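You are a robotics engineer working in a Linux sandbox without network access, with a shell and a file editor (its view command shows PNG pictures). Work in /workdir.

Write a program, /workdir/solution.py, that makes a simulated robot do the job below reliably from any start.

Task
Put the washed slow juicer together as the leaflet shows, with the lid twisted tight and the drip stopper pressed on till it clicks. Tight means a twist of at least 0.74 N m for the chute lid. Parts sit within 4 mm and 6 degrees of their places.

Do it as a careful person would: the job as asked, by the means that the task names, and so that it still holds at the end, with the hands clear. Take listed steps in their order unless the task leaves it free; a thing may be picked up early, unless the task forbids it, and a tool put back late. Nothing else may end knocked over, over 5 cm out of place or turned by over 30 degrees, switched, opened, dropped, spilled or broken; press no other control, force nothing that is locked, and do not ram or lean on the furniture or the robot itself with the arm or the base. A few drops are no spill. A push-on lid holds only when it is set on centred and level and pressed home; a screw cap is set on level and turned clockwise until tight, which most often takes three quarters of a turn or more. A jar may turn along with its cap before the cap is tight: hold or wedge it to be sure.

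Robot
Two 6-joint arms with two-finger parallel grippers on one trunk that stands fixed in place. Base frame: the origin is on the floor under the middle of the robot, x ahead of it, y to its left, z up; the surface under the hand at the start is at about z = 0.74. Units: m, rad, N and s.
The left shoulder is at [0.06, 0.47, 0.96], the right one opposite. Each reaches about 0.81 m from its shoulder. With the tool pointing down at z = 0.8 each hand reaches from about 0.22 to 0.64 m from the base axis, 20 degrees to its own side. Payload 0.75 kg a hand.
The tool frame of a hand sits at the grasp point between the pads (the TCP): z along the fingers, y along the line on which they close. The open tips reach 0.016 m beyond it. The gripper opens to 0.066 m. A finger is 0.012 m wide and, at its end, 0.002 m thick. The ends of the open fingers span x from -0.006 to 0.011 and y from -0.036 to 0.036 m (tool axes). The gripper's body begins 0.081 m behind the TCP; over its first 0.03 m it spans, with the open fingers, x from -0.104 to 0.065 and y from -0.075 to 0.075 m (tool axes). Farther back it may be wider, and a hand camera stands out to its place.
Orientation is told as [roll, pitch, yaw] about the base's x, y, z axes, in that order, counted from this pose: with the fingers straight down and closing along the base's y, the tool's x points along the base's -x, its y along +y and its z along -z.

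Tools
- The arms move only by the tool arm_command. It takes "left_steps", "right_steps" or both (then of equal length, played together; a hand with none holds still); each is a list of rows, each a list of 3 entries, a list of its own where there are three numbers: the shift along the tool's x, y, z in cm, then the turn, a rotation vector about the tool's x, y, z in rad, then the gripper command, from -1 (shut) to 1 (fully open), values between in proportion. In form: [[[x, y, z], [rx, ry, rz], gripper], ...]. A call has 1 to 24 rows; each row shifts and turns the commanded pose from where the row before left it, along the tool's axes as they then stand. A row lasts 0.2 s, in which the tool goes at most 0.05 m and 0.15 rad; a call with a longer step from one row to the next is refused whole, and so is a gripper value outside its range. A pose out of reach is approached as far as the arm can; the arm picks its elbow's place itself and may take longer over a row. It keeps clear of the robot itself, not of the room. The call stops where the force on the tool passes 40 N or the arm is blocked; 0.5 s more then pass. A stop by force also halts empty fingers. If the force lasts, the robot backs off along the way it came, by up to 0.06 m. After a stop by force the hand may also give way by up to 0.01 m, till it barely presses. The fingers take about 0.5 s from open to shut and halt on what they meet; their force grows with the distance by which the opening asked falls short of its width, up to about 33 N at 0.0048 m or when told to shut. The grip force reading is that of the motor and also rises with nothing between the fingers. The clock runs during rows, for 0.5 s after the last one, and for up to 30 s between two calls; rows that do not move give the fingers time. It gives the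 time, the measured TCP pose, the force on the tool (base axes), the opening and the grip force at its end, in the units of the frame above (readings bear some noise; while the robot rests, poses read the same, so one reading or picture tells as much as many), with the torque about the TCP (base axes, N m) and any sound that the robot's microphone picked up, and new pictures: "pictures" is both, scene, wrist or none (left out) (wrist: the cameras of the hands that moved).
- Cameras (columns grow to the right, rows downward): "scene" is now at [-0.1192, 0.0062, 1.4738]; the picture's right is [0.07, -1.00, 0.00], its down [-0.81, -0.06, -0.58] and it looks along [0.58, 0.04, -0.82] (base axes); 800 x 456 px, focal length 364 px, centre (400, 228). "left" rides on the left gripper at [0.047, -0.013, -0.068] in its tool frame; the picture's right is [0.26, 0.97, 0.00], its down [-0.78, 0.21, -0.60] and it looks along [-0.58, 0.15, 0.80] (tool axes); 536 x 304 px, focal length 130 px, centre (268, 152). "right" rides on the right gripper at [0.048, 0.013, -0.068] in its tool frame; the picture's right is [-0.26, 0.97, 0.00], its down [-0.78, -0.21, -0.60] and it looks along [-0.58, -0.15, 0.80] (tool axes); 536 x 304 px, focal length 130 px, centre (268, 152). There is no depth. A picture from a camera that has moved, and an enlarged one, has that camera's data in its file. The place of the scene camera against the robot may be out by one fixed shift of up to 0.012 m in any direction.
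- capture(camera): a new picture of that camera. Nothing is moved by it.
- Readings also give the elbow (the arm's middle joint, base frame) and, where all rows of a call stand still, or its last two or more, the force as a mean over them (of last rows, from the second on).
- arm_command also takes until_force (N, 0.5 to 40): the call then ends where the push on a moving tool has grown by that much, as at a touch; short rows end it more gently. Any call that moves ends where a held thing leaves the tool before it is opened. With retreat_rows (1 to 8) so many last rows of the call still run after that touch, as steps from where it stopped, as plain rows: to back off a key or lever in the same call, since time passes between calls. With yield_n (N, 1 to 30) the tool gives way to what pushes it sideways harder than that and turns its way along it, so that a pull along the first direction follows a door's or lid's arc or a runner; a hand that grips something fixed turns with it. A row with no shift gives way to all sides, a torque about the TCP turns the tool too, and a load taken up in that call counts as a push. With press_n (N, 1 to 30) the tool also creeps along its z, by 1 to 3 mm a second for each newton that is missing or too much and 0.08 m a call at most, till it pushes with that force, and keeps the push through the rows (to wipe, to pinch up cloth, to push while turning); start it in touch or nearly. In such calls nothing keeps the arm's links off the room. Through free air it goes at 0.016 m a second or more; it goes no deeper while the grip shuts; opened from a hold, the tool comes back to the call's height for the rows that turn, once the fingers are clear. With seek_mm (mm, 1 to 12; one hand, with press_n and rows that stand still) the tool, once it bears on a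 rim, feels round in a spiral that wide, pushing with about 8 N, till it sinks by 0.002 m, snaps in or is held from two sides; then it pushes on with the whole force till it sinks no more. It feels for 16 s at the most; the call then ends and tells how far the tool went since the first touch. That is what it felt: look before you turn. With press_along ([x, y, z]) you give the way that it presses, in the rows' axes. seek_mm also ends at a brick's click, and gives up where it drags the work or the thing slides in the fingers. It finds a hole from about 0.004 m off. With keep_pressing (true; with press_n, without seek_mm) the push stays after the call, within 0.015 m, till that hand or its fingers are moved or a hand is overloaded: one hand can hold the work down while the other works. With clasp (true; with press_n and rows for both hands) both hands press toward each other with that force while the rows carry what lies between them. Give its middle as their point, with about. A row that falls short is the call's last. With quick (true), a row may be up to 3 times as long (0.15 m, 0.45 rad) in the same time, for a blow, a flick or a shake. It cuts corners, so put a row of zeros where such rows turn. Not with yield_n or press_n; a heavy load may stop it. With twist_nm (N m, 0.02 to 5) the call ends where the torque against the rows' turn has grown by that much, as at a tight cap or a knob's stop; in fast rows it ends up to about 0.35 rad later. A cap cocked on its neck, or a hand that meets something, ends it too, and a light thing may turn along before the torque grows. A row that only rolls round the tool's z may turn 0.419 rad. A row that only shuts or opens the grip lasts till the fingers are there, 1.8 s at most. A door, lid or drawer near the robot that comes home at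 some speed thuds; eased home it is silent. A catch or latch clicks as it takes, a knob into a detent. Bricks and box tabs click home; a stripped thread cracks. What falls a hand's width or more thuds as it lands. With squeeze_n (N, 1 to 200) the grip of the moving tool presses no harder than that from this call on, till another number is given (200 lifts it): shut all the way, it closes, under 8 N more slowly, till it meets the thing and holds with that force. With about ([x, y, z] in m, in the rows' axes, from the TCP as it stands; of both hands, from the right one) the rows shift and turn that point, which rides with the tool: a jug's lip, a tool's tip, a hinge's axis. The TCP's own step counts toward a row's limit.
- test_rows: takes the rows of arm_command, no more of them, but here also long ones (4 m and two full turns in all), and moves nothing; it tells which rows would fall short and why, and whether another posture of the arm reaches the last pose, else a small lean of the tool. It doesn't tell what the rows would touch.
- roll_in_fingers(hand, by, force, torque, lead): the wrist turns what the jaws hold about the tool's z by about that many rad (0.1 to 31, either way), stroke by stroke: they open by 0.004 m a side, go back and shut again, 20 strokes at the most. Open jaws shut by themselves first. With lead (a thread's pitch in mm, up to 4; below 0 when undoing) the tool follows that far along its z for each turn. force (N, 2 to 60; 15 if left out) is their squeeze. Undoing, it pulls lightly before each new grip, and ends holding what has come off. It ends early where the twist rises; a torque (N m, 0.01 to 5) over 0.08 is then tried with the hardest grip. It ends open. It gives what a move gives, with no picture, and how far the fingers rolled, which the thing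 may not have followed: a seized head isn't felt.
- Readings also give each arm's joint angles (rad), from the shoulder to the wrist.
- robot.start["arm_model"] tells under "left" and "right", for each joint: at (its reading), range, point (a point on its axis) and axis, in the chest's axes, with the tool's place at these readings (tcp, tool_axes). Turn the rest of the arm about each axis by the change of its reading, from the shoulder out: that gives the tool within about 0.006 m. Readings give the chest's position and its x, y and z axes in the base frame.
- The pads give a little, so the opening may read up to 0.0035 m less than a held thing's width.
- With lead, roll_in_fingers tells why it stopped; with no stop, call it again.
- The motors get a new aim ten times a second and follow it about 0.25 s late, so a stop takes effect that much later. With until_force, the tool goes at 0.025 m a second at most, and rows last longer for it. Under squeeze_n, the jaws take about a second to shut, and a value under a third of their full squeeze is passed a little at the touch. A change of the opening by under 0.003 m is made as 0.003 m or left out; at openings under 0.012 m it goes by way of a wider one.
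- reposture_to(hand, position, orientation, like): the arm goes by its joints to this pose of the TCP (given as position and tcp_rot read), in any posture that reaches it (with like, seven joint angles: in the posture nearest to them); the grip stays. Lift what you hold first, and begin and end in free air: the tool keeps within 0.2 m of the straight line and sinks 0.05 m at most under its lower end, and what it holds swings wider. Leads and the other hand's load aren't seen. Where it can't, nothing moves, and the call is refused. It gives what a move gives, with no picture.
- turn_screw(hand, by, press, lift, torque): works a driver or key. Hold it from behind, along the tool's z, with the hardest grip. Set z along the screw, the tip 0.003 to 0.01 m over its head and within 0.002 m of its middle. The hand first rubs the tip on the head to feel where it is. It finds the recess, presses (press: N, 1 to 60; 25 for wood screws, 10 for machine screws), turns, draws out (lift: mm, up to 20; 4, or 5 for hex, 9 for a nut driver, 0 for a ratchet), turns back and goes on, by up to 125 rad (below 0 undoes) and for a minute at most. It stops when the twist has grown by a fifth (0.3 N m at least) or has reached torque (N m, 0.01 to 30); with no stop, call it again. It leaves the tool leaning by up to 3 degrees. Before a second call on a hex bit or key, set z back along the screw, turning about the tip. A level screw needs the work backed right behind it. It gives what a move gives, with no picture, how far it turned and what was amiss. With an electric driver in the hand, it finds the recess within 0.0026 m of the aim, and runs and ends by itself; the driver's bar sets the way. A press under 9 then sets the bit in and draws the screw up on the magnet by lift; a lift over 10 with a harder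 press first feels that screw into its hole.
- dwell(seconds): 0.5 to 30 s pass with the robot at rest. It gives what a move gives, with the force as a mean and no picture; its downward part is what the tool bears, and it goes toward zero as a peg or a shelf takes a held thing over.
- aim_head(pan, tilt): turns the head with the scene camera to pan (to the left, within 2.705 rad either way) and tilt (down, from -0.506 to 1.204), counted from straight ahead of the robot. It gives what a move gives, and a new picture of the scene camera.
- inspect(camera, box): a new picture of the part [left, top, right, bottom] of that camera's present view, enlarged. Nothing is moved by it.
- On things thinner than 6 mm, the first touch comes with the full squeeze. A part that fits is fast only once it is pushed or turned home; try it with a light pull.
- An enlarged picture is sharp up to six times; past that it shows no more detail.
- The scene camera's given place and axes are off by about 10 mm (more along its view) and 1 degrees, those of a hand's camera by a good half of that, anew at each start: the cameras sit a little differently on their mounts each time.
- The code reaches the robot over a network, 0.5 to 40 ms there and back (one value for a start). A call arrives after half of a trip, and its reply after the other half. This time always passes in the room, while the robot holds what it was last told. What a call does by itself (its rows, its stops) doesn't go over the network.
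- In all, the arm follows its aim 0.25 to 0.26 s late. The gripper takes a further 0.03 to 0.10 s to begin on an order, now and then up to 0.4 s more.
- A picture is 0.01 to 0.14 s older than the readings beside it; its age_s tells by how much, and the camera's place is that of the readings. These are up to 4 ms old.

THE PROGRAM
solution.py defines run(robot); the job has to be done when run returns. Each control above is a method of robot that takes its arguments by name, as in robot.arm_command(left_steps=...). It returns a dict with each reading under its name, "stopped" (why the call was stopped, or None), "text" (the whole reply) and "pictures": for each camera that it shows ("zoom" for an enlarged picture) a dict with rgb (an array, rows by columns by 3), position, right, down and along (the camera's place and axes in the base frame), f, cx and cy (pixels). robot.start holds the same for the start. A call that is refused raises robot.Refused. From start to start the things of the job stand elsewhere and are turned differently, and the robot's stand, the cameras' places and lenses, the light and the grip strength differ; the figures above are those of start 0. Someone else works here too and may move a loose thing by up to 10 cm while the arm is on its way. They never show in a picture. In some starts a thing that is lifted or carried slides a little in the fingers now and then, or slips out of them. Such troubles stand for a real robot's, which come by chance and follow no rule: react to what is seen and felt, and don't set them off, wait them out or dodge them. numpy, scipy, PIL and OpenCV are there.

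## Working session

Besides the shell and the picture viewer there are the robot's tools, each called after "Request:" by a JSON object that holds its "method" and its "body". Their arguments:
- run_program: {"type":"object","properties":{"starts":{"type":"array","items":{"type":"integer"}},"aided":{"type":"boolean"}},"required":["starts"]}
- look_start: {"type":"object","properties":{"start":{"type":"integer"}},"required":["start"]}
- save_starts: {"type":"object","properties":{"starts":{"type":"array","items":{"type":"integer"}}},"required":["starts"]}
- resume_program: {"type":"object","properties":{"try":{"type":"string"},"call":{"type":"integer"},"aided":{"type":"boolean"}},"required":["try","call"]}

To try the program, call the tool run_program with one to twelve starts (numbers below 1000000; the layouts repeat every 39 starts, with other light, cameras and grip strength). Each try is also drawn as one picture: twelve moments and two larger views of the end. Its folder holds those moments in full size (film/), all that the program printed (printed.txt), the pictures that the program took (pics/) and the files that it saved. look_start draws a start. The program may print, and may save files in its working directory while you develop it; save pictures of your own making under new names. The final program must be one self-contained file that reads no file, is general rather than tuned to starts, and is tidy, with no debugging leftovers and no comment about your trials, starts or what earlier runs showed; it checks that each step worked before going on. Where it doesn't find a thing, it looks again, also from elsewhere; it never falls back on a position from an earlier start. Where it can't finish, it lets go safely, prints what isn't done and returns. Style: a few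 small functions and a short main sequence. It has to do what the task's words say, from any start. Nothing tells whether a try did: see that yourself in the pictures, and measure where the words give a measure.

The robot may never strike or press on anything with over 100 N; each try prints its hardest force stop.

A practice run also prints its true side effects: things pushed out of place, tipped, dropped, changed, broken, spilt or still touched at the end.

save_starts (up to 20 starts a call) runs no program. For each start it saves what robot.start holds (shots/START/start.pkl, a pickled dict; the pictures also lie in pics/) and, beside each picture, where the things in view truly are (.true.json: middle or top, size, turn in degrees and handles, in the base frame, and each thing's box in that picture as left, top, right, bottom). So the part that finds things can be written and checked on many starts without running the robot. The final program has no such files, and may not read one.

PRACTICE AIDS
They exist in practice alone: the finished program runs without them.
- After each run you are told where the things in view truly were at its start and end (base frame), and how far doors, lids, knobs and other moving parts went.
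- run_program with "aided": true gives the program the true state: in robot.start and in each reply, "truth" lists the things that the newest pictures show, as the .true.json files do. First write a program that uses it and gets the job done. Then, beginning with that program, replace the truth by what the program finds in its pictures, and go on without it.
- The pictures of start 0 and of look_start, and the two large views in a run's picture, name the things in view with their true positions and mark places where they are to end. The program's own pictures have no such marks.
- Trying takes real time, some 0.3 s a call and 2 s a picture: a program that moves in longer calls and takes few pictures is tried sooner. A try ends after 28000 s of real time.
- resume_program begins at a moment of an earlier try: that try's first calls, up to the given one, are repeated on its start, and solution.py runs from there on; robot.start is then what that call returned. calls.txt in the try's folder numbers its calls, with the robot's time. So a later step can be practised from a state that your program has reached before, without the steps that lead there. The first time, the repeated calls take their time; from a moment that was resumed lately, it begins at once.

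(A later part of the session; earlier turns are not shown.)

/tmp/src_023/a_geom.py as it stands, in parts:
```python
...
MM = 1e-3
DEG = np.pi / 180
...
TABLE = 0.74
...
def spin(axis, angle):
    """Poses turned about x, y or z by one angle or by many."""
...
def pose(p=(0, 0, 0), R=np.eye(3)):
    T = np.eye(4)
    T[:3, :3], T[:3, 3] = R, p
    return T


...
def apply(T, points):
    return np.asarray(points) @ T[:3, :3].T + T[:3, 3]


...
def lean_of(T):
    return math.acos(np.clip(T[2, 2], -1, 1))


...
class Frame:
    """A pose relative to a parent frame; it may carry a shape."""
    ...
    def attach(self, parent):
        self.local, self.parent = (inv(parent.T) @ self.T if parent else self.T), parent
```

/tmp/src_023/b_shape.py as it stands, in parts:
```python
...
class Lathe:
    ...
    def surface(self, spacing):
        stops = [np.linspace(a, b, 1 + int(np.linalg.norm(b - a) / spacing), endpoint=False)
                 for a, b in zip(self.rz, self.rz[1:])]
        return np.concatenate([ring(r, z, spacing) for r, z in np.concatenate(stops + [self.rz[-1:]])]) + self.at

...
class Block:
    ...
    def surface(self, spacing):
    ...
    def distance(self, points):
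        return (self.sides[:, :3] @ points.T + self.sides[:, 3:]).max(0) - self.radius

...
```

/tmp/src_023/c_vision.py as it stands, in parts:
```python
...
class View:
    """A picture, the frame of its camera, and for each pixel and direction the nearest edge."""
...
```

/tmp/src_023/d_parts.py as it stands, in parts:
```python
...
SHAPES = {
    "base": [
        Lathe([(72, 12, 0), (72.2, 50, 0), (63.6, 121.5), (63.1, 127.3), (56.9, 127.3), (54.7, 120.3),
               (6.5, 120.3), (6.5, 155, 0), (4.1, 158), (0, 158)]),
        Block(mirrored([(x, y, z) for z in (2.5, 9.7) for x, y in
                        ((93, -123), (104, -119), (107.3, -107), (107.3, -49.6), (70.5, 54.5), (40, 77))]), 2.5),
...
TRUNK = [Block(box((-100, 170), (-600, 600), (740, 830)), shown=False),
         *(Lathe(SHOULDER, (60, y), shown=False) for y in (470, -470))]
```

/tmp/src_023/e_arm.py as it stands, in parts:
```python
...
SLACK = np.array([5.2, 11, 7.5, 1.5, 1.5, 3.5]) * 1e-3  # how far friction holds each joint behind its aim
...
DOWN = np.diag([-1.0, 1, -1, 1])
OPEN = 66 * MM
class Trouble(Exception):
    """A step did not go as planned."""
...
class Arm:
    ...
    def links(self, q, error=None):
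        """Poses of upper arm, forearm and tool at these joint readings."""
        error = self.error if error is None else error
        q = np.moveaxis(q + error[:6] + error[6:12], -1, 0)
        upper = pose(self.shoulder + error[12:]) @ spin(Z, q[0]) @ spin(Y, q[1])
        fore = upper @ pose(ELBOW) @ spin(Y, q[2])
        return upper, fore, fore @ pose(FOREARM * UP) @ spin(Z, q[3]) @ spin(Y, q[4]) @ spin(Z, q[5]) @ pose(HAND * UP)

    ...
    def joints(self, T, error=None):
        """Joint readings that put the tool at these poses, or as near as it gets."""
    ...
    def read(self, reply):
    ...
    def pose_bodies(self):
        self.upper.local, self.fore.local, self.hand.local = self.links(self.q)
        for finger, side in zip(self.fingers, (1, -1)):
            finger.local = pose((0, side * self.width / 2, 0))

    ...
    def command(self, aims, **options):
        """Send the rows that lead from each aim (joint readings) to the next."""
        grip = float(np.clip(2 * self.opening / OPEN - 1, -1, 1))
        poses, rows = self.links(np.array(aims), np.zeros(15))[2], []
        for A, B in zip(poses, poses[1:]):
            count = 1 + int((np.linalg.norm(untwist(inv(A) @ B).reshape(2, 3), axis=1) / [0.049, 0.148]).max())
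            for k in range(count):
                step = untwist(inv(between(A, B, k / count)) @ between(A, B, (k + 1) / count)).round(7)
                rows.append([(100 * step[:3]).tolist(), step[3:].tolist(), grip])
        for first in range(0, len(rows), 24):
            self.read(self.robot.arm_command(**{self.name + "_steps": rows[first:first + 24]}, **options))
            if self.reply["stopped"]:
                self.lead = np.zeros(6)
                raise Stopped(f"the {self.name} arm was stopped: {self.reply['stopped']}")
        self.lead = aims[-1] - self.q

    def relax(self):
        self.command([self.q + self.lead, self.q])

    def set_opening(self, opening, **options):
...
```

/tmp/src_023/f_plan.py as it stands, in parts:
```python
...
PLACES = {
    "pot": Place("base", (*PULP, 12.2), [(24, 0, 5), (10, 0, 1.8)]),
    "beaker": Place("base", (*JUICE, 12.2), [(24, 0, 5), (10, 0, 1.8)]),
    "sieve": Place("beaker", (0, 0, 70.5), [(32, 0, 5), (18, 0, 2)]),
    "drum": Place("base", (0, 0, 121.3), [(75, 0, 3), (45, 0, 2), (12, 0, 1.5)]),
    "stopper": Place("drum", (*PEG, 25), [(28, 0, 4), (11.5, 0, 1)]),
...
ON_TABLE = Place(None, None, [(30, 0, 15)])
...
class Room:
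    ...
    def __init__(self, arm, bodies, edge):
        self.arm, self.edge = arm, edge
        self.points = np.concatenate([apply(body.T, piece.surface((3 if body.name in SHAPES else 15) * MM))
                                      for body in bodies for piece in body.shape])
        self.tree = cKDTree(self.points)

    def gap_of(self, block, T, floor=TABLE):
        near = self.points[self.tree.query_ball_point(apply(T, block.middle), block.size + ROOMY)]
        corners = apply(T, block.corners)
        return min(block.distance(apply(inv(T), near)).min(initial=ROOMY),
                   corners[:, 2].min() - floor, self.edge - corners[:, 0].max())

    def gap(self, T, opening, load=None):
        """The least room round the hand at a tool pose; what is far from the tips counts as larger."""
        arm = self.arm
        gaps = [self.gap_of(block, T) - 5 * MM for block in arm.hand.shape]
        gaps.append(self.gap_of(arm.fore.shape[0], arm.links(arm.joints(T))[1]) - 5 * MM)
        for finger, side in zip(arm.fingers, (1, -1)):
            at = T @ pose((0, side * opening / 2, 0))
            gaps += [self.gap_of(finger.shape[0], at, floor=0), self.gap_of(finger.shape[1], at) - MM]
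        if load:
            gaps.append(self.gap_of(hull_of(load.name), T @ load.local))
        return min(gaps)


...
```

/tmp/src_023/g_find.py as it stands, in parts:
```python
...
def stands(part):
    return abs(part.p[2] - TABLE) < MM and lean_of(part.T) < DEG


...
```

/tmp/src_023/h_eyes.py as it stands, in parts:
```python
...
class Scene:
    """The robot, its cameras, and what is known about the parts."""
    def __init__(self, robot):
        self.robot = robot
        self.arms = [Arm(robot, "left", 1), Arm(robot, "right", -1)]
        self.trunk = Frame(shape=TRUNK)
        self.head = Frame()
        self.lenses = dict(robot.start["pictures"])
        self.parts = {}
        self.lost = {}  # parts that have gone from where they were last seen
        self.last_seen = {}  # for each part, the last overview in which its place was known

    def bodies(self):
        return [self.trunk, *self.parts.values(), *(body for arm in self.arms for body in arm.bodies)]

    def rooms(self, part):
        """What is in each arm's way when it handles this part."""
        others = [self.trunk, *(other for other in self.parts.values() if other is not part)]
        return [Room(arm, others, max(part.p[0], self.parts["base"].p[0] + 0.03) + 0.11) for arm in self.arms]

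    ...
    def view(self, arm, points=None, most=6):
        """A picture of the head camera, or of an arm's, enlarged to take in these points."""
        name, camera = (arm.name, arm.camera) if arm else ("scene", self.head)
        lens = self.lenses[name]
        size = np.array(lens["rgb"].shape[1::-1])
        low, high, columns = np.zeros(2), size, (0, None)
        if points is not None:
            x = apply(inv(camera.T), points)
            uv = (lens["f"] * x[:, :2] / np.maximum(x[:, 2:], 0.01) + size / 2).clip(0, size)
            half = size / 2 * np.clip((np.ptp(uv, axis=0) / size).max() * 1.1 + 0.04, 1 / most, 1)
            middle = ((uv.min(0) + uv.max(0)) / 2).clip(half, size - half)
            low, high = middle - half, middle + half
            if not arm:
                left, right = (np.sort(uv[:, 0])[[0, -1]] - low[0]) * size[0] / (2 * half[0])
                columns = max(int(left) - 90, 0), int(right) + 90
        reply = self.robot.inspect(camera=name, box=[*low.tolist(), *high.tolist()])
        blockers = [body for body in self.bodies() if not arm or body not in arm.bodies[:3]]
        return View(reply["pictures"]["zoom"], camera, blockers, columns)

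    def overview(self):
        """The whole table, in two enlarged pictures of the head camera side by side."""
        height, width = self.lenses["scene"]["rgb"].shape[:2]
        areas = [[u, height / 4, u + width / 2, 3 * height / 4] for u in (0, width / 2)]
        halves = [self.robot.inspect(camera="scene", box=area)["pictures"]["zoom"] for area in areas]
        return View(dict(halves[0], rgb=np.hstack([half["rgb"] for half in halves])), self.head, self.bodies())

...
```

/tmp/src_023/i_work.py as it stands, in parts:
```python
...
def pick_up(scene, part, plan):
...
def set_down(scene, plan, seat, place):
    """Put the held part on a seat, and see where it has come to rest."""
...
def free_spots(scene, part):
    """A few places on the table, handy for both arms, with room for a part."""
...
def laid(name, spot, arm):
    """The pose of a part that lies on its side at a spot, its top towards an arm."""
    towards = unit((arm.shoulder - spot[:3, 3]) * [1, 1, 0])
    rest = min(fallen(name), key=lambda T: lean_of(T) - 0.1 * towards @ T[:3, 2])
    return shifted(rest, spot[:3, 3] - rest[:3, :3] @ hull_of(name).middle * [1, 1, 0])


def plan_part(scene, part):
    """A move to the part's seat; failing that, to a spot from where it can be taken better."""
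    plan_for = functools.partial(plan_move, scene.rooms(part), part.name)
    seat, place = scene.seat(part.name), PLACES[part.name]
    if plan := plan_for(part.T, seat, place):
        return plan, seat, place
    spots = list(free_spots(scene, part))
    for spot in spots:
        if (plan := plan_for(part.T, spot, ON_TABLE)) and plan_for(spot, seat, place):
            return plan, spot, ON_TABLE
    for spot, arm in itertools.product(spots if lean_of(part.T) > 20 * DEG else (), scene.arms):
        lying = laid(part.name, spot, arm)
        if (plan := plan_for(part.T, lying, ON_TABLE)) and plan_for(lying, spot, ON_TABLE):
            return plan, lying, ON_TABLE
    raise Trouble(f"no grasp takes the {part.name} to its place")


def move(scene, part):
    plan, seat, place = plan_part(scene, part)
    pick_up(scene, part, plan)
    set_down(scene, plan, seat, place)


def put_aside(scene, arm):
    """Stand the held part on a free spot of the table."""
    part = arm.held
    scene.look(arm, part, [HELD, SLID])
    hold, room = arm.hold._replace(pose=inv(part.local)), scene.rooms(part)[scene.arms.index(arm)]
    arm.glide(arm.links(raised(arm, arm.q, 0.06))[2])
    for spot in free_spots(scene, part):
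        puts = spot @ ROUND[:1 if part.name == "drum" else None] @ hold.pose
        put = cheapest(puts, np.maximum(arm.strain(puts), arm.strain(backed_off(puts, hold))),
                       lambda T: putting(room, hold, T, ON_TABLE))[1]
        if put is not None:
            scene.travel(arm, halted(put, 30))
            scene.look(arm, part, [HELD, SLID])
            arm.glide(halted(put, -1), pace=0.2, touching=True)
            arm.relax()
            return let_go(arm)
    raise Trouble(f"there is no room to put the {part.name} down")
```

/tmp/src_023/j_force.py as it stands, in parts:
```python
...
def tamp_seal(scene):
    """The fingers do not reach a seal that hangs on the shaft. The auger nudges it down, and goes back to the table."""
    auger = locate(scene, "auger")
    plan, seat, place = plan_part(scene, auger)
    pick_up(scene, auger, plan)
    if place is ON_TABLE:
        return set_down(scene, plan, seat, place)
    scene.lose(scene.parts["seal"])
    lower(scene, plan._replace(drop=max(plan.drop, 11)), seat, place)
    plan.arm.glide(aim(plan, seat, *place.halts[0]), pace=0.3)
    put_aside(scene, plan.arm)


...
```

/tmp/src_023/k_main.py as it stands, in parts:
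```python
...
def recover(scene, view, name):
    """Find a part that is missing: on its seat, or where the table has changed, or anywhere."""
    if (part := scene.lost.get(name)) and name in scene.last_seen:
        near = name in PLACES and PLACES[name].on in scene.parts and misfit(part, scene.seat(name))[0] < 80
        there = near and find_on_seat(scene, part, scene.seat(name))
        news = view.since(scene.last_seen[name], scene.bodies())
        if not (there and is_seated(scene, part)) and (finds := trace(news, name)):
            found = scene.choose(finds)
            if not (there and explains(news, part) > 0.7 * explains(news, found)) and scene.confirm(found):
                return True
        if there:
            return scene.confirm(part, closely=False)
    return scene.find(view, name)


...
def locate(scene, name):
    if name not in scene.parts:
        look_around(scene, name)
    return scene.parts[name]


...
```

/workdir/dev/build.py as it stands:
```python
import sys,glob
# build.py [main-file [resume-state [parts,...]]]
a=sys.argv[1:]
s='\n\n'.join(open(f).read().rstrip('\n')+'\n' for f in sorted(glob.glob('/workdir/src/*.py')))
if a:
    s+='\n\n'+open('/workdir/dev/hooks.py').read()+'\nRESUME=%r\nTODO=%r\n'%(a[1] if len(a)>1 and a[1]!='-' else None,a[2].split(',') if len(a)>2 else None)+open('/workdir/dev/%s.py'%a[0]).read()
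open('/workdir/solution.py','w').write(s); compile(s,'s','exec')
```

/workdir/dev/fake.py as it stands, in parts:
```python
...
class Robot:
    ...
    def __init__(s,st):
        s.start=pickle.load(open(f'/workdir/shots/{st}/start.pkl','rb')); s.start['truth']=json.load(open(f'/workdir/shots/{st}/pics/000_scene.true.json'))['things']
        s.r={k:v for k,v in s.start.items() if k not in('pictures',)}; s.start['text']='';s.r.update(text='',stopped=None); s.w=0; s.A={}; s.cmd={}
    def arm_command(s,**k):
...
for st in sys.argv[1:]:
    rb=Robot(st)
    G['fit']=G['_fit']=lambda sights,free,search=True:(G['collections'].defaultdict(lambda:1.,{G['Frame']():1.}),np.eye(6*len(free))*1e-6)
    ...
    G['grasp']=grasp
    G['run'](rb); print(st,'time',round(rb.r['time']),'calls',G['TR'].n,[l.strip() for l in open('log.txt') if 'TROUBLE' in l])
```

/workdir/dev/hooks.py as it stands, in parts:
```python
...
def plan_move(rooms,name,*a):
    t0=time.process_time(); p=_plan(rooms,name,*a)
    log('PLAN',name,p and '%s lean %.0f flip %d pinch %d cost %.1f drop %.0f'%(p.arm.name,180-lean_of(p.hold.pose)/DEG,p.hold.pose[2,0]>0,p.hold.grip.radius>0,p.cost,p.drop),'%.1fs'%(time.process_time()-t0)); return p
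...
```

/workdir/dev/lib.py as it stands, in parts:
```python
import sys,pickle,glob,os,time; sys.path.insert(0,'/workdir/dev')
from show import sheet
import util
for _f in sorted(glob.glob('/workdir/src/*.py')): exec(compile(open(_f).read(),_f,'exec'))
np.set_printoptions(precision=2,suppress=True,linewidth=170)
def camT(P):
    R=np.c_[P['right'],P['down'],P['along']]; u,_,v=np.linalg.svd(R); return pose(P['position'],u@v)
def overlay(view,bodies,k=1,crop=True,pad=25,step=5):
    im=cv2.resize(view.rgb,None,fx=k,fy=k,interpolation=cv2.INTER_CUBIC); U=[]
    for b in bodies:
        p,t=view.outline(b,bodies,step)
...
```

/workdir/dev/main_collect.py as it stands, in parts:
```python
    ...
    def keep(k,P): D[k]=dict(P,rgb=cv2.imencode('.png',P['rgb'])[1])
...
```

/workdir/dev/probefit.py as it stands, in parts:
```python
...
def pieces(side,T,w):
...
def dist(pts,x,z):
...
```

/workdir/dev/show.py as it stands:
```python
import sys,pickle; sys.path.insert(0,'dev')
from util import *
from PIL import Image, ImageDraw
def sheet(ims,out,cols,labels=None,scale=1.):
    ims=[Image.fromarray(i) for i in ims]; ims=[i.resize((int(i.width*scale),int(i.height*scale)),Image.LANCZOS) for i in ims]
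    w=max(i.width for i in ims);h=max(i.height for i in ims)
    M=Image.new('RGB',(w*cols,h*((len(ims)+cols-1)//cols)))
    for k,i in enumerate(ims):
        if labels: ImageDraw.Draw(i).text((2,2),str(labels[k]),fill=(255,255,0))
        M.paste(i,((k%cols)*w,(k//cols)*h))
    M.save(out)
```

```bash
cd /workdir && for r in 020_start11 020_start14 021_start12 021_start15 022_start52 022_start57 023_start50; do echo "== $r"; awk '/^[0-9]+ (arm_command|inspect)/{c=$0} /^(left|right)_(position|tcp_rot|grip_width|joint)/{v[$1]=$0} /out of reach/{h=$1; print c; print "   ",v[h"_position:"],v[h"_tcp_rot:"],v[h"_grip_width:"],v[h"_joint"]}' runs/$r/raw.txt | cut -c1-230; done; n=$(grep -B14 -m1 "out of reach" runs/020_start14/raw.txt | grep -o "^[0-9]* arm_command" | cut -d' ' -f1); awk -v n=$n '$1>=n-3 && $1<=n+8' runs/020_start14/log.txt | cut -c1-170;  n=$(grep -B14 -m1 "out of reach" runs/020_start11/raw.txt | grep -o "^[0-9]* arm_command" | cut -d' ' -f1); awk -v n=$n '$1>=n-3 && $1<=n+8' runs/020_start11/log.txt | cut -c1-170
```

```text
== 020_start11
221 arm_command {'left_steps': 3} 
    left_position: [0.2086, 0.1415, 0.7735] left_tcp_rot: [-0.012, -0.127, -2.904] left_grip_width: 0.0418 left_joint angles: [1.08, 0.44, 0.0, 2.03, 0.182, 0.724, -1.965]
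== 020_start14
216 arm_command {'left_steps': 5} 
    left_position: [0.2478, -0.0262, 0.7627] left_tcp_rot: [0.027, -0.164, -1.484] left_grip_width: 0.0421 left_joint angles: [1.201, 0.777, 0.0, 1.408, 0.03, 0.792, -0.3]
217 arm_command {'left_steps': 1} 
    left_position: [0.2478, -0.0265, 0.7628] left_tcp_rot: [0.027, -0.166, -1.486] left_grip_width: 0.0421 left_joint angles: [1.201, 0.777, 0.0, 1.408, 0.03, 0.792, -0.302]
== 021_start12
135 arm_command {'left_steps': 5} 
    left_position: [0.2467, 0.005, 0.7638] left_tcp_rot: [0.033, -0.202, -1.287] left_grip_width: 0.0422 left_joint angles: [1.196, 0.677, 0.0, 1.609, -0.026, 0.651, -0.068]
136 arm_command {'left_steps': 1} 
    left_position: [0.2467, 0.0048, 0.7638] left_tcp_rot: [0.033, -0.202, -1.287] left_grip_width: 0.0422 left_joint angles: [1.196, 0.677, 0.0, 1.609, -0.026, 0.651, -0.068]
== 021_start15
92 arm_command {'left_steps': 5} 
    left_position: [0.2405, -0.1338, 0.7704] left_tcp_rot: [0.042, -0.456, -1.765] left_grip_width: 0.0659 left_joint angles: [1.22, 0.965, 0.0, 1.061, 0.295, 0.721, -0.719]
93 arm_command {'left_steps': 1} 
    left_position: [0.2406, -0.1341, 0.7702] left_tcp_rot: [0.042, -0.456, -1.765] left_grip_width: 0.0659 left_joint angles: [1.22, 0.967, 0.0, 1.059, 0.295, 0.721, -0.719]
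== 022_start52
100 arm_command {'left_steps': 5} 
    left_position: [0.3192, -0.0603, 0.8128] left_tcp_rot: [0.028, 0.957, 2.515] left_grip_width: 0.0658 left_joint angles: [1.276, 0.723, 0.0, 1.66, -1.758, 0.501, -0.953]
== 022_start57
399 arm_command {'right_steps': 15} 
    right_position: [0.1979, -0.0907, 0.8419] right_tcp_rot: [-0.88, 0.374, -3.044] right_grip_width: 0.0236 right_joint angles: [1.122, 0.243, 0.0, 2.501, 2.752, 0.557, 1.283]
== 023_start50
240 arm_command {'left_steps': 5} 
    left_position: [0.2122, 0.1426, 0.7583] left_tcp_rot: [0.012, 0.136, 0.293] left_grip_width: 0.0414 left_joint angles: [1.063, 0.48, 0.0, 2.03, 0.208, 0.682, 1.19]
321 arm_command {'left_steps': 6} 
    left_position: [0.2182, 0.2699, 0.7916] left_tcp_rot: [0.066, 0.578, 1.131] left_grip_width: 0.0497 left_joint angles: [0.461, 0.241, 0.0, 2.519, 0.986, 0.716, 0.7]
340 arm_command {'left_steps': 6} 
    left_position: [0.2186, 0.2719, 0.7921] left_tcp_rot: [0.066, 0.576, 1.136] left_grip_width: 0.0497 left_joint angles: [0.452, 0.237, 0.0, 2.522, 0.981, 0.714, 0.703]
213 245s   fit stop:1.00 seal:0.98 | hand [-0.5 -0.2 -1.4  0.1  0.   0. ] stopper [ 0.3  0.1 -0.1 -0.  -0.   0. ] 0.3s
213 245s       stopper 245.3 -26.5 z-0.1 t0.0 y0 | true 249 -27 z0..18 t0 y145
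215 245s   fit stop:1.00 seal:1.00 | hand [-0.2  0.  -0.2  0.   0.1  0. ] stopper [ 0.   0.  -0.1 -0.  -0.   0. ] 0.4s
215 245s       stopper 245.3 -26.5 z-0.2 t0.0 y0 | true 249 -27 z0..18 t0 y145
216 248s   glide l x1 miss [ 0.1 -2.  -1.8] 0.5deg F [-3.8  9.2  4.7] Mz -0.03 w42.1
220 251s   trim l x4 miss [-0.1 -1.1 -1.9] 0.4deg F [-3.5  8.1  3.5] Mz -0.04 w42.1
221 253s - grasp w20.5 g6.2 0.0s
222 255s   glide l x1 miss [ 0.1 -0.1  1.4] 0.7deg F [ 1.4 -0.1 -4.3] Mz -0.04 w20.5
224 255s   fit stop:0.95 seal:0.95 | hand [ 0.3 -0.2 -0.3  0.   0.   0. ] stopper [ 1.1 -2.4 -2.1 -1.2  0.1  0. ] 0.3s
224 255s       stopper 246.1 -28.0 z36.5 t0.6 y-0 | true 249 -27 z40..58 t1 y145
224 255s - pick_up  2.5s
218 312s   glide l x1 miss [ 0.1 -0.3  0. ] 0.4deg F [ 1.6 -1.8  2.5] Mz -0.04 w41.8
220 312s   fit stop:0.87 bask:0.25 f:0.98 | hand [-0.4  0.2  0.1  0.1  0.1  0.2] stopper [ 0.1  0.2 -0.  -0.   0.   0. ] 0.4s
220 312s       stopper 205.2 158.0 z-0.2 t0.0 y0 | true 208 144 z0..18 t0 y-129
221 314s   glide l x1 miss [ -1.8  -0.9 -15.7] 0.4deg F [ 1.  -0.9  3.2] Mz 0.04 w41.8
225 317s   trim l x4 miss [-0.  -1.8 -9.1] 0.9deg F [-2.6  4.6  2.7] Mz 0.0 w41.8
226 319s - grasp w20.0 g5.4 0.0s
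227 320s   glide l x1 miss [ -1.8   0.3 -10.1] 0.6deg F [-1.   0.1 -5.3] Mz -0.05 w20.0
229 320s   fit stop:0.86 bask:0.05 f:0.93 | hand [ 0.3  0.1 -0.   0.1  0.1 -0. ] stopper [-0.8  1.6 -0.8  0.1  1.5  0. ] 0.3s
229 320s       stopper 206.6 159.2 z49.1 t1.5 y-1 | true 209 146 z51..69 t1 y-129
229 320s - pick_up  3.5s
```

```bash
cd /workdir/dev && cat > probefit3.py <<'E'
from probefit import *
for side,p,r,w in [(1,[0.2086, 0.1415, 0.7735],[-0.012, -0.127, -2.904],.0418),(1,[0.2478, -0.0262, 0.7627],[0.027, -0.164, -1.484],.0421),(1,[0.2467, 0.005, 0.7638],[0.033, -0.202, -1.287],.0422),(1,[0.2405, -0.1338, 0.7704],[0.042, -0.456, -1.765],.066),(1,[0.3192, -0.0603, 0.8128],[0.028, 0.957, 2.515],.066),(-1,[0.1979, -0.0907, 0.8419],[-0.88, 0.374, -3.044],.0236),(1,[0.2122, 0.1426, 0.7583],[0.012, 0.136, 0.293],.0414),(1,[0.2182, 0.2699, 0.7916],[0.066, 0.578, 1.131],.0497)]:
    T=pose(p,Rotation.from_euler('xyz',r).as_matrix())@DOWN
    print(p,*[np.array([dist(q,.17,.83) for q in pieces(side,T,o)]).round(3)*1e3 for o in (w,.066)])
E
OMP_NUM_THREADS=1 python3 probefit3.py | tail -n +4
```

```text
[0.2086, 0.1415, 0.7735] [ 29.  60.  44.  78. 103.  32.  27.  15.   9.] [ 29.  60.  44.  78. 103.  35.  30.  13.   6.]
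[0.2478, -0.0262, 0.7627] [  5.  57.  61.  42.  91.  99. 100.  32.  18.] [  5.  57.  61.  42.  91. 111. 112.  20.   6.]
[0.2467, 0.005, 0.7638] [ 4. 49. 62. 26. 88. 94. 89. 28. 10.] [  4.  49.  62.  26.  88. 105. 101.  16.  -1.]
[0.2405, -0.1338, 0.7704] [  4.  59.  60.  54.  86. 102. 106.  15.   5.] [  4.  59.  60.  54.  86. 102. 106.  15.   5.]
[0.3192, -0.0603, 0.8128] [ 28.  51. -10. 130.  56.  88.  44. 146. 108.] [ 28.  51. -10. 130.  56.  88.  44. 146. 108.]
[0.1979, -0.0907, 0.8419] [ 8. 48. 12. 77. 96. 16. 10. 26. 35.] [ 8. 48. 12. 77. 96. 21.  9. 32. 50.]
[0.2122, 0.1426, 0.7583] [14. 48. 77. -1. 90. 17.  3. 36. 26.] [14. 48. 77. -1. 90. 13. -0. 40. 29.]
[0.2182, 0.2699, 0.7916] [ 23.  77.  72.  66. 114.   9.   8.  62.  77.] [ 23.  77.  72.  66. 114.   2.   2.  70.  84.]
```

```bash
cd /workdir && ls dev && cat dev/lieplan.py | head -30 && python3 - <<'E'
def sub(f,a,b):
    p='/workdir/src/'+f; s=open(p).read(); assert s.count(a)==1,(f,a,s.count(a)); open(p,'w').write(s.replace(a,b))
sub('e_arm.py','''        self.lead = aims[-1] - self.q

''','''        self.lead = aims[-1] - self.q
        if "out of reach" in self.reply["text"]:
            self.lead = self.lead.clip(-SLACK, SLACK)

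''')
sub('f_plan.py','''        self.tree = cKDTree(self.points)
''','''        self.tree = cKDTree(self.points)
        self.open_hand = np.concatenate([block.surface(0.01) + (0, side * OPEN / 2, 0) for side, body in
                                         zip((0, 1, -1), (arm.hand, *arm.fingers)) for block in body.shape])

    def trunk_gap(self, q):
        """The robot itself keeps the hand, taken as open and where its joints read, well clear of the trunk."""
        return TRUNK[0].distance(apply(self.arm.links(q, np.zeros(15))[2], self.open_hand)).min() - 6 * MM
''')
sub('f_plan.py','''        arm = self.arm
        gaps = [self.gap_of(block, T) - 5 * MM for block in arm.hand.shape]
        gaps.append(self.gap_of(arm.fore.shape[0], arm.links(arm.joints(T))[1]) - 5 * MM)
''','''        arm, q = self.arm, self.arm.joints(T)
        gaps = [self.gap_of(block, T) - 5 * MM for block in arm.hand.shape]
        gaps += [self.gap_of(arm.fore.shape[0], arm.links(q)[1]) - 5 * MM, self.trunk_gap(q)]
''')
sub('h_eyes.py','''        self.trunk = Frame(shape=TRUNK)
''','''        self.trunk = Frame(shape=TRUNK)
        self.brink = Frame(pose((0.014, 0, 0)), shape=TRUNK[:1])  # as far as the trunk may hide the table from the head
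''')
sub('h_eyes.py','''    def rooms(self, part):''','''    def blockers(self, arm=None):
        """What may hide things from an arm's camera, or from the head's."""
        return [body for body in self.bodies() if body not in arm.bodies[:3]] if arm else [*self.bodies(), self.brink]

    def rooms(self, part):''')
sub('h_eyes.py','''        blockers = [body for body in self.bodies() if not arm or body not in arm.bodies[:3]]
        return View(reply["pictures"]["zoom"], camera, blockers, columns)''','''        return View(reply["pictures"]["zoom"], camera, self.blockers(arm), columns)''')
sub('h_eyes.py','''for half in halves])), self.head, self.bodies())''','''for half in halves])), self.head, self.blockers())''')
sub('k_main.py','''scene.last_seen[name], scene.bodies())''','''scene.last_seen[name], scene.blockers())''')
E
awk 'length>120 {print FILENAME":"FNR": "length}' src/*.py
```

```text
__pycache__
an1.py
an2.py
an3.py
an4.py
bias.py
build.py
cal.py
cal2.py
cal3.py
cal4.py
cal5.py
calf.py
dims_auger.pkl
dims_base.pkl
dims_basket.pkl
dims_drum.pkl
dims_lid.pkl
dims_pot.pkl
dims_pusher.pkl
dropset.py
dropshow.py
droptest.py
drumhead.py
drumhead2.py
err.pkl
exp1.py
exp2.py
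exp3.py
fake.py
findtest.py
flip22.py
hooks.py
lib.py
lieplan.py
look7.py
main_aided.py
main_collect.py
main_drop.py
main_fric.py
main_lie.py
main_log.py
main_probe.py
models0.py
mont.py
mounttest.py
mounttest2.py
o1.txt
o2.txt
picsof.py
planseal.py
plantest.py
probefit.py
probefit2.py
probefit3.py
rec22.py
rect.py
sealcol.py
sealgeo.py
sealrel.py
set22.py
show.py
squash.py
squash2.py
squash3.py
stiff.py
stiff2.py
surv.py
util.py
way4.py
from lib import *
import types
def load(run,name):
    S=pickle.load(open(f'/workdir/runs/{run}/state_{name}.pkl','rb')); st=pickle.load(open('/workdir/shots/0/start.pkl','rb'))
    scene=Scene(types.SimpleNamespace(start=st)); scene.parts={k:Frame(T,shape=SHAPES[k],name=k) for k,T in S['parts'].items()}
    for k,v in S.get('parents',{}).items(): scene.parts[k].attach(scene.parts[v])
    return scene
if __name__=='__main__':
  rng=np.random.default_rng(1)
  for name in sys.argv[1:]:
    rests=[r for r in fallen(name) if abs(yaw_of(r))<1e-6 or abs(abs(yaw_of(r))-np.pi)<1e-6]
    tilts=sorted({round(lean_of(r)/DEG) for r in fallen(name)}); print(name,'tilts',tilts)
    want=dict(pot=90,pusher=81,auger=98,cage=85,basket=86,lid=124,stopper=90,sieve=62,hopper=40,seal=90,drum=90,beaker=90)[name]; want=min(tilts,key=lambda t:abs(t-want))
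    R=[r for r in fallen(name) if round(lean_of(r)/DEG)==want]; out=[]
    for k in range(8):
        scene=load('020_start%d'%rng.choice([16,19,4,14,9,11,1,2,5]),name); part=scene.parts.setdefault(name,Frame(pose((.3,.2,TABLE)),shape=SHAPES[name],name=name)); side=np.sign(part.p[1])
        while True:
            part.local=shifted(R[rng.integers(len(R))],np.r_[rng.uniform(.27,.56),side*rng.uniform(0,.38),TABLE])
            pts=apply(part.T,hull_of(name).surface(.005))
            if all(cKDTree(apply(o.T,np.concatenate([p.surface(.003) for p in o.shape]))).query(pts)[0].min()>.005 for o in scene.parts.values() if o is not part) and not clashes(part,[scene.parts['base']]): break
        t0=time.process_time()
        try: p,seat,place=plan_part(scene,part); r='%s%s%.0f%s'%('seat' if place is not ON_TABLE else 'lie' if lean_of(seat)>.1 else 'table',p.arm.name[0],180-lean_of(p.hold.pose)/DEG,'p'*(p.hold.grip.radius>0))
        except Trouble: r='NONE'
        out.append('%s(%.0fs)'%(r,time.process_time()-t0))
    print('  ',want,' '.join(out),flush=True)
```

```bash
cd /workdir/dev && cat > nearplan.py <<'E'
from lib import *
import types
def load(run,name):
    S=pickle.load(open(f'/workdir/runs/{run}/state_{name}.pkl','rb')); st=pickle.load(open('/workdir/shots/0/start.pkl','rb'))
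    scene=Scene(types.SimpleNamespace(start=st)); scene.parts={k:Frame(T,shape=SHAPES[k],name=k) for k,T in S['parts'].items()}
    for k,v in S.get('parents',{}).items(): scene.parts[k].attach(scene.parts[v])
    for a,d in zip(scene.arms,S['arms']):
        a.camera.local=d.pop('cam'); vars(a).update(d); a.pose_bodies()
    return scene,S
def tell(scene,part):
    t0=time.process_time()
    try: p,seat,place=plan_part(scene,part); r='%s-%s%.0ff%d c%.0f'%('seat' if place is not ON_TABLE else 'table',p.arm.name[0],180-lean_of(p.hold.pose)/DEG,p.hold.pose[2,0]>0,p.cost)
    except Trouble: r='NONE'
    return '%s(%.0fs)'%(r,time.process_time()-t0)
if __name__=='__main__':
  name=sys.argv[1]
  for run in ('023_start50','020_start11'):
    scene,S=load(run,name); off=apply(scene.parts['basket'].T,(0,0,0))[:2]-S['truth']['basket']['centre'][:2]
    part=scene.parts.setdefault(name,Frame(shape=SHAPES[name],name=name)); print(run,off*1e3)
    for y in (.231,.05,.144,.36,-.15):
        out=[]
        for x in (.195,.205,.215,.235):
            part.local=pose(np.r_[np.array([x,y])+off,TABLE]); out.append(tell(scene,part))
        print(y,out,flush=True)
E
export OMP_NUM_THREADS=1 OPENBLAS_NUM_THREADS=1; (timeout 560 python3 nearplan.py stopper > /tmp/n1.txt 2>&1 &); timeout 560 python3 nearplan.py seal; cat /tmp/n1.txt
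```

```text
023_start50 [ 7.33 -6.96]
0.231 ['table-l20f0 c6(19s)', 'NONE(30s)', 'NONE(28s)', 'NONE(28s)']
0.05 ['seat-r28f1 c18(7s)', 'seat-r28f1 c17(6s)', 'seat-r28f1 c17(5s)', 'seat-l28f1 c17(5s)']
0.144 ['NONE(41s)', 'NONE(38s)', 'NONE(41s)', 'NONE(45s)']
0.36 ['seat-l36f1 c22(4s)', 'seat-l34f1 c18(4s)', 'seat-l28f1 c17(4s)', 'seat-l28f1 c17(6s)']
-0.15 ['seat-r28f1 c17(8s)', 'seat-r28f1 c17(8s)', 'seat-r28f1 c17(7s)', 'seat-r28f1 c17(7s)']
020_start11 [-3.57 16.38]
0.231 ['table-l18f0 c4(20s)', 'table-l10f0 c5(18s)', 'NONE(34s)', 'NONE(34s)']
0.05 ['seat-r26f1 c22(9s)', 'seat-r30f1 c18(8s)', 'seat-r30f1 c18(7s)', 'seat-l28f1 c17(6s)']
023_start50 [ 7.33 -6.96]
0.231 ['NONE(18s)', 'seat-l10f0 c7(7s)', 'NONE(17s)', 'seat-l52f0 c10(6s)']
0.05 ['seat-l22f0 c4(3s)', 'seat-l16f0 c3(2s)', 'seat-l16f0 c3(2s)', 'seat-l10f0 c3(1s)']
0.144 ['NONE(21s)', 'seat-l10f0 c7(7s)', 'NONE(21s)', 'NONE(24s)']
0.36 ['seat-l22f0 c6(4s)', 'seat-l22f0 c4(2s)', 'seat-l16f0 c4(2s)', 'seat-l10f0 c3(2s)']
-0.15 ['seat-r40f1 c5(3s)', 'seat-r34f0 c4(3s)', 'seat-r34f0 c4(3s)', 'seat-r34f0 c4(2s)']
020_start11 [-3.57 16.38]
0.231 ['seat-l16f0 c6(6s)', 'seat-l10f0 c7(6s)', 'NONE(17s)', 'seat-l52f0 c9(6s)']
0.05 ['seat-l22f0 c6(6s)', 'seat-l28f0 c4(3s)', 'seat-l16f0 c3(2s)', 'seat-l10f0 c3(1s)']
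0.144 ['NONE(22s)', 'seat-l10f0 c7(8s)', 'NONE(23s)', 'NONE(26s)']
0.36 ['seat-l34f1 c5(3s)', 'seat-l34f1 c4(2s)', 'seat-l28f1 c4(2s)', 'seat-l16f0 c4(2s)']
-0.15 ['seat-r46f0 c8(7s)', 'seat-r34f0 c5(4s)', 'seat-r34f0 c4(3s)', 'seat-r34f0 c4(3s)']
```

```bash
cd /workdir && python3 - <<'E'
def sub(f,a,b):
    p='/workdir/src/'+f; s=open(p).read(); assert s.count(a)==1,(f,a,s.count(a)); open(p,'w').write(s.replace(a,b))
s=open('/workdir/src/i_work.py').read()
a=s.index('def plan_part'); b=s.index('def put_aside')
s=s[:a]+'''def make_room(scene, part):
    """A move that takes a neighbour on the table out of this part's way."""
    def distance(point):
        return np.linalg.norm(point - part.p)

    for other in sorted(scene.parts.values(), key=lambda other: distance(other.p)):
        if other is not part and other.name in PLACES and stands(other) and distance(other.p) < 0.16:
            for spot in (spot for spot in free_spots(scene, other) if distance(spot[:3, 3]) > 0.18):
                if plan := plan_move(scene.rooms(other), other.name, other.T, spot, ON_TABLE):
                    return other, plan, spot, ON_TABLE
    raise Trouble(f"no grasp takes the {part.name} to its place")


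def plan_part(scene, part):
    """The next move for a part: to its seat; failing that, to a spot from where it can be taken better."""
    plan_for = functools.partial(plan_move, scene.rooms(part), part.name)
    seat, place = scene.seat(part.name), PLACES[part.name]
    if plan := plan_for(part.T, seat, place):
        return part, plan, seat, place
    spots = list(free_spots(scene, part))
    for spot in spots:
        if (plan := plan_for(part.T, spot, ON_TABLE)) and plan_for(spot, seat, place):
            return part, plan, spot, ON_TABLE
    for spot, arm in itertools.product(spots if lean_of(part.T) > 20 * DEG else (), scene.arms):
        lying = laid(part.name, spot, arm)
        if (plan := plan_for(part.T, lying, ON_TABLE)) and plan_for(lying, spot, ON_TABLE):
            return part, plan, lying, ON_TABLE
    return make_room(scene, part)


def move(scene, part, plan, seat, place):
    pick_up(scene, part, plan)
    set_down(scene, plan, seat, place)


'''+s[b:]
open('/workdir/src/i_work.py','w').write(s)
sub('j_force.py','''    auger = locate(scene, "auger")
    plan, seat, place = plan_part(scene, auger)
    pick_up(scene, auger, plan)
    if place is ON_TABLE:
        return set_down(scene, plan, seat, place)
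''','''    part, plan, seat, place = plan_part(scene, locate(scene, "auger"))
    if place is ON_TABLE:
        return move(scene, part, plan, seat, place)
    pick_up(scene, part, plan)
''')
sub('k_main.py','''                move(scene, part)
''','''                move(scene, *plan_part(scene, part))
''')
E
grep -n "plan_part\|move(scene" dev/main_*.py dev/hooks.py dev/fake.py; cd dev; python3 - <<'E'
s=open('nearplan.py').read()
a=s.index('def tell'); b=s.index("if __name__")
s=s[:a]+'''def tell(scene,part):
    t0=time.process_time(); keep={p:p.local for p in scene.parts.values()}; r=''
    try:
        for _ in range(4):
            o,p,seat,place=plan_part(scene,part); r+='%s>%s-%s%.0ff%d '%(o.name[:4],'seat' if place is not ON_TABLE else 'table',p.arm.name[0],180-lean_of(p.hold.pose)/DEG,p.hold.pose[2,0]>0)
            o.local=seat
            if place is not ON_TABLE: break
    except Trouble: r+='NONE'
    for p,l in keep.items(): p.local=l
    return '%s(%.0fs)'%(r,time.process_time()-t0)
'''+s[b:].replace("('023_start50','020_start11')","('023_start50',)").replace("(.231,.05,.144,.36,-.15)","(.231,.144)").replace("(.195,.205,.215,.235)","(.195,.205,.225)")
open('nearplan.py','w').write(s)
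E
export OMP_NUM_THREADS=1 OPENBLAS_NUM_THREADS=1; (timeout 560 python3 nearplan.py stopper > /tmp/n1.txt 2>&1 &); timeout 560 python3 nearplan.py seal; cat /tmp/n1.txt
```

```text
dev/main_aided.py:23:                try: twist_lid(scene) if name=='twist' else move(scene,name); break
dev/main_drop.py:16:                clear_hands(scene); part=take_stock(scene,name); plan,seat,place=plan_part(scene,part); pick_up(scene,part,plan); arm=plan.arm
dev/main_lie.py:30:            if plan:=plan_move(scene.rooms(part),part.name,part.T,T,ON_TABLE):
dev/main_lie.py:34:    plan,seat,place=plan_part(scene,part); pick_up(scene,part,plan); arm=plan.arm
dev/main_lie.py:39:def move(scene,part):
dev/main_lie.py:42:    _move(scene,part)
dev/hooks.py:107:for _n in 'pick_up set_down put_aside press_stopper tamp_seal twist_lid look_around clear_hands plan_part'.split(): _trace(None,_n)
023_start50 [ 7.33 -6.96]
0.231 ['seal>table-l20f0 seal>seat-l28f1 (20s)', 'bask>table-l22f0 seal>seat-l34f1 (30s)', 'bask>table-l22f0 seal>seat-l28f1 (35s)']
0.144 ['bask>table-l22f0 seal>seat-l36f1 (44s)', 'bask>table-l22f0 seal>seat-l34f1 (42s)', 'bask>table-l22f0 seal>seat-l28f1 (43s)']
023_start50 [ 7.33 -6.96]
0.231 ['bask>table-l22f0 stop>seat-l28f0 (20s)', 'stop>seat-l10f0 (6s)', 'bask>table-l22f0 stop>seat-l10f0 (18s)']
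0.144 ['bask>table-l22f0 stop>seat-l28f0 (27s)', 'stop>seat-l10f0 (8s)', 'bask>table-l22f0 stop>seat-l10f0 (27s)']
```

```bash
cd /workdir && python3 - <<'E'
import json,numpy as np
L={}
for s in range(20):
    for t in json.load(open(f'shots/{s}/pics/000_scene.true.json'))['things']:
        L.setdefault(t['name'],[]).append((s,*t['centre'][:2],t['yaw']))
for n,v in L.items():
    v=np.array(v)
    if len(v)>12 and 'juice' in n or n in('pulp pot','froth sieve','shaft seal','wiper cage','strainer basket','fruit hopper','fruit pusher','drip stopper','chute lid'):
        r=np.hypot(v[:,1]-.06,np.abs(v[:,2])-.47)
        print('%-18s n%d x %.3f..%.3f (mean %.3f sd %.3f) y %.3f..%.3f reach %.3f..%.3f @%d'%(n,len(v),v[:,1].min(),v[:,1].max(),v[:,1].mean(),v[:,1].std(),v[:,2].min(),v[:,2].max(),r.min(),r.max(),v[r.argmax(),0]))
print(np.array(L['juicer motor base']).round(3).tolist())
E
python3 - <<'E'
s=open('/workdir/dev/fake.py').read()
s=s.replace("        s.r={k:v","""        if len(sh:=st_shift)==3:
            c,n=np.cos(np.radians(sh[2])),np.sin(np.radians(sh[2]))
            for t in s.start['truth']:
                x,y=t['centre'][0]-.5,t['centre'][1]; t['centre'][:2]=.5+c*x-n*y+sh[0],n*x+c*y+sh[1]; t['yaw']+=sh[2]
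        s.r={k:v""").replace("    rb=Robot(st)","    tag=st; st,*st_shift=st.split(','); st_shift=[float(v) for v in st_shift]; rb=Robot(st)").replace("print(st,'time'","print(tag,'time'").replace("if 'TROUBLE' in l])","if 'TROUBLE' in l],'none',[l.split()[3] for l in open('log.txt') if 'PLAN' in l and 'None' in l],'worst',max((float(l.split('cost ')[1].split()[0]),l.split()[3]) for l in open('log.txt') if ' cost ' in l and 'PLAN seal' not in l),flush=True)")
open('/workdir/dev/fake.py','w').write(s)
E
python3 dev/build.py main_log
```

```text
juicer motor base  n20 x 0.413..0.571 (mean 0.485 sd 0.044) y -0.049..0.072 reach 0.562..0.682 @16
juice beaker       n20 x 0.246..0.657 (mean 0.403 sd 0.099) y -0.361..-0.113 reach 0.286..0.625 @3
pulp pot           n20 x 0.234..0.557 (mean 0.364 sd 0.076) y -0.422..-0.112 reach 0.188..0.501 @6
froth sieve        n20 x 0.237..0.385 (mean 0.296 sd 0.044) y -0.367..0.156 reach 0.251..0.504 @3
juicer drum        n20 x 0.429..0.616 (mean 0.513 sd 0.056) y 0.169..0.315 reach 0.413..0.582 @2
shaft seal         n20 x 0.205..0.398 (mean 0.297 sd 0.047) y -0.120..0.439 reach 0.198..0.541 @16
wiper cage         n20 x 0.442..0.611 (mean 0.520 sd 0.044) y 0.399..0.530 reach 0.384..0.551 @17
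strainer basket    n20 x 0.267..0.418 (mean 0.341 sd 0.041) y 0.175..0.564 reach 0.222..0.379 @11
juicer auger       n20 x 0.236..0.736 (mean 0.584 sd 0.101) y -0.502..-0.261 reach 0.231..0.708 @4
fruit hopper       n20 x 0.276..0.522 (mean 0.414 sd 0.071) y -0.540..-0.321 reach 0.218..0.476 @4
fruit pusher       n20 x 0.216..0.502 (mean 0.312 sd 0.080) y -0.446..0.058 reach 0.208..0.511 @18
drip stopper       n20 x 0.208..0.419 (mean 0.310 sd 0.066) y -0.027..0.518 reach 0.225..0.508 @19
chute lid          n20 x 0.373..0.722 (mean 0.589 sd 0.085) y -0.305..-0.082 reach 0.354..0.706 @17
[[0.0, 0.466, 0.007, -78.0], [1.0, 0.482, -0.029, -91.0], [2.0, 0.47, 0.018, -97.0], [3.0, 0.467, 0.038, -94.0], [4.0, 0.554, 0.061, -88.0], [5.0, 0.421, 0.039, -89.0], [6.0, 0.493, -0.04, -90.0], [7.0, 0.459, 0.018, -105.0], [8.0, 0.494, 0.023, -90.0], [9.0, 0.507, 0.006, -95.0], [10.0, 0.521, 0.011, -99.0], [11.0, 0.503, -0.003, -89.0], [12.0, 0.464, -0.049, -90.0], [13.0, 0.418, -0.002, -94.0], [14.0, 0.471, -0.014, -98.0], [15.0, 0.413, 0.002, -93.0], [16.0, 0.571, 0.019, -85.0], [17.0, 0.455, -0.032, -96.0], [18.0, 0.514, 0.072, -90.0], [19.0, 0.563, 0.016, -85.0]]
```

```bash
cd /workdir && export OMP_NUM_THREADS=1 OPENBLAS_NUM_THREADS=1; (python3 dev/fake.py 16,.03,0,0 4,.04,0,0 19,.05,0,0 17,.04,0,0 18,.05,0.02,8 12,.1,-.03,-10 > /tmp/f1.txt 2>&1 &); (python3 dev/fake.py 5,-.025,0,0 13,-.025,0,0 15,-.025,0,0 11,-.01,0,0 7,-.02,0.03,-5 0,-.02,-.04,6 > /tmp/f2.txt 2>&1 &); sleep 575; cat /tmp/f1.txt /tmp/f2.txt
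```

```text
The juicer is put together.
16,.03,0,0 time 378 calls 477 [] none [] worst (12.7, 'cage')
The juicer is put together.
4,.04,0,0 time 427 calls 537 [] none ['hopper', 'pusher'] worst (16.1, 'auger')
Stopped: no grasp takes the seal to its place. Not done: seal, cage, basket, auger, lid, hopper, pusher.
19,.05,0,0 time 147 calls 220 ['213 147s TROUBLE in plan_part Trouble no grasp takes the seal to its place', '216 147s TROUBLE in plan_part Trouble no grasp takes the seal to its place', '219 147s TROUBLE in plan_part Trouble no grasp takes the seal to its place'] none ['seal', 'seal', 'seal', 'seal', 'seal', 'seal', 'seal', 'seal', 'seal', 'seal', 'seal', 'seal', 'seal', 'seal', 'seal', 'seal', 'seal', 'seal'] worst (7.5, 'beaker')
Stopped: no grasp takes the lid to its place. Not done: lid, hopper, pusher.
17,.04,0,0 time 239 calls 352 ['345 239s TROUBLE in plan_part Trouble no grasp takes the lid to its place', '348 239s TROUBLE in plan_part Trouble no grasp takes the lid to its place', '351 239s TROUBLE in plan_part Trouble no grasp takes the lid to its place'] none ['lid', 'lid', 'lid', 'lid', 'lid', 'lid', 'lid', 'lid', 'lid', 'lid', 'lid', 'lid', 'lid', 'lid', 'lid', 'lid', 'lid', 'lid'] worst (11.5, 'cage')
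Stopped: no grasp takes the lid to its place. Not done: lid, hopper, pusher.
18,.05,0.02,8 time 267 calls 380 ['373 267s TROUBLE in plan_part Trouble no grasp takes the lid to its place', '376 267s TROUBLE in plan_part Trouble no grasp takes the lid to its place', '379 267s TROUBLE in plan_part Trouble no grasp takes the lid to its place'] none ['beaker', 'lid', 'lid', 'lid', 'lid', 'lid', 'lid', 'lid', 'lid', 'lid', 'lid', 'lid', 'lid', 'lid', 'lid', 'lid', 'lid', 'lid', 'lid'] worst (10.8, 'auger')
The juicer is put together.
12,.1,-.03,-10 time 442 calls 562 [] none ['drum', 'cage', 'basket'] worst (11.0, 'cage')
The juicer is put together.
5,-.025,0,0 time 374 calls 488 [] none [] worst (8.4, 'cage')
The juicer is put together.
13,-.025,0,0 time 379 calls 489 [] none [] worst (9.0, 'cage')
The juicer is put together.
15,-.025,0,0 time 371 calls 487 [] none [] worst (8.9, 'cage')
The juicer is put together.
11,-.01,0,0 time 398 calls 509 [] none ['stopper', 'stopper', 'stopper', 'stopper', 'stopper', 'stopper', 'seal', 'seal', 'seal', 'seal'] worst (11.4, 'cage')
The juicer is put together.
7,-.02,0.03,-5 time 377 calls 487 [] none [] worst (12.4, 'pot')
The juicer is put together.
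0,-.02,-.04,6 time 377 calls 487 [] none [] worst (11.3, 'cage')
```

```bash
cd /workdir && python3 - <<'E'
import json,numpy as np
for n in ('chute lid','juicer auger'):
    print(n,sorted(round(float(np.hypot(t['centre'][0]-.06,abs(t['centre'][1])-.47)),3) for s in range(20) for t in json.load(open(f'shots/{s}/pics/000_scene.true.json'))['things'] if t['name']==n))
E
ls -d /tmp/fake*,*; cd dev; cat > farlid.py <<'E'
from lib import *
import types
def layout(st,dx,dy,dyaw,upto):
    N={'juicer motor base':'base','juice beaker':'beaker','pulp pot':'pot','froth sieve':'sieve','juicer drum':'drum','shaft seal':'seal','wiper cage':'cage','strainer basket':'basket','juicer auger':'auger','fruit hopper':'hopper','fruit pusher':'pusher','drip stopper':'stopper','chute lid':'lid'}
    OFF=dict(drum=(-.002,.0112,0),base=(0,.024,0))
    s=pickle.load(open('/workdir/shots/0/start.pkl','rb')); scene=Scene(types.SimpleNamespace(start=s)); M=pose((.5+dx,dy,0))@spin(Z,dyaw*DEG)@pose((-.5,0,0))
    for t in json.load(open(f'/workdir/shots/{st}/pics/000_scene.true.json'))['things']:
        if n:=N.get(t['name']): scene.parts[n]=Frame(M@pose(np.r_[t['centre'][:2],.74])@spin(Z,t['yaw']*DEG)@pose(OFF.get(n,(0,0,0))),shape=SHAPES[n],name=n)
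    for n in list(PLACES)[:list(PLACES).index(upto)]:
        scene.parts[n].local=scene.seat(n); scene.parts[n].attach(scene.parts[PLACES[n].on])
    return scene
import json
def say(p): return p and '%s lean %.0f flip %d cost %.1f drop %.0f'%(p.arm.name,180-lean_of(p.hold.pose)/DEG,p.hold.pose[2,0]>0,p.cost,p.drop)
if __name__=='__main__':
  for a in ((17,.04,0,0),(18,.05,.02,8)):
    scene=layout(*a,'lid'); lid=scene.parts['lid']; print({n:p.p[:2].round(3) for n,p in scene.parts.items() if not p.parent})
    for gone in ([],['hopper'],['pusher'],['hopper','pusher']):
        keep=dict(scene.parts)
        for g in gone: del scene.parts[g]
        print(gone,say(plan_move(scene.rooms(lid),'lid',lid.T,scene.seat('lid'),PLACES['lid'])),say(plan_move(scene.rooms(lid),'lid',lid.T,next(free_spots(scene,lid)),ON_TABLE)))
        scene.parts=keep
E
OMP_NUM_THREADS=1 python3 farlid.py
```

```text
chute lid [0.354, 0.482, 0.502, 0.518, 0.522, 0.53, 0.558, 0.559, 0.56, 0.574, 0.595, 0.607, 0.645, 0.65, 0.651, 0.653, 0.682, 0.686, 0.694, 0.706]
juicer auger [0.231, 0.454, 0.458, 0.465, 0.469, 0.487, 0.507, 0.533, 0.533, 0.543, 0.548, 0.571, 0.578, 0.584, 0.586, 0.594, 0.605, 0.637, 0.638, 0.708]
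/tmp/fake16,.03,0,0
/tmp/fake5,-.025,0,0
{'base': array([ 0.52, -0.04]), 'hopper': array([ 0.43, -0.54]), 'pusher': array([ 0.31, -0.45]), 'lid': array([ 0.76, -0.23])}
[] None None
['hopper'] None None
['pusher'] None None
['hopper', 'pusher'] None None
{'base': array([0.58, 0.1 ]), 'hopper': array([ 0.53, -0.36]), 'pusher': array([0.41, 0.06]), 'lid': array([ 0.73, -0.11])}
[] None None
['hopper'] None None
['pusher'] None None
['hopper', 'pusher'] None None
```

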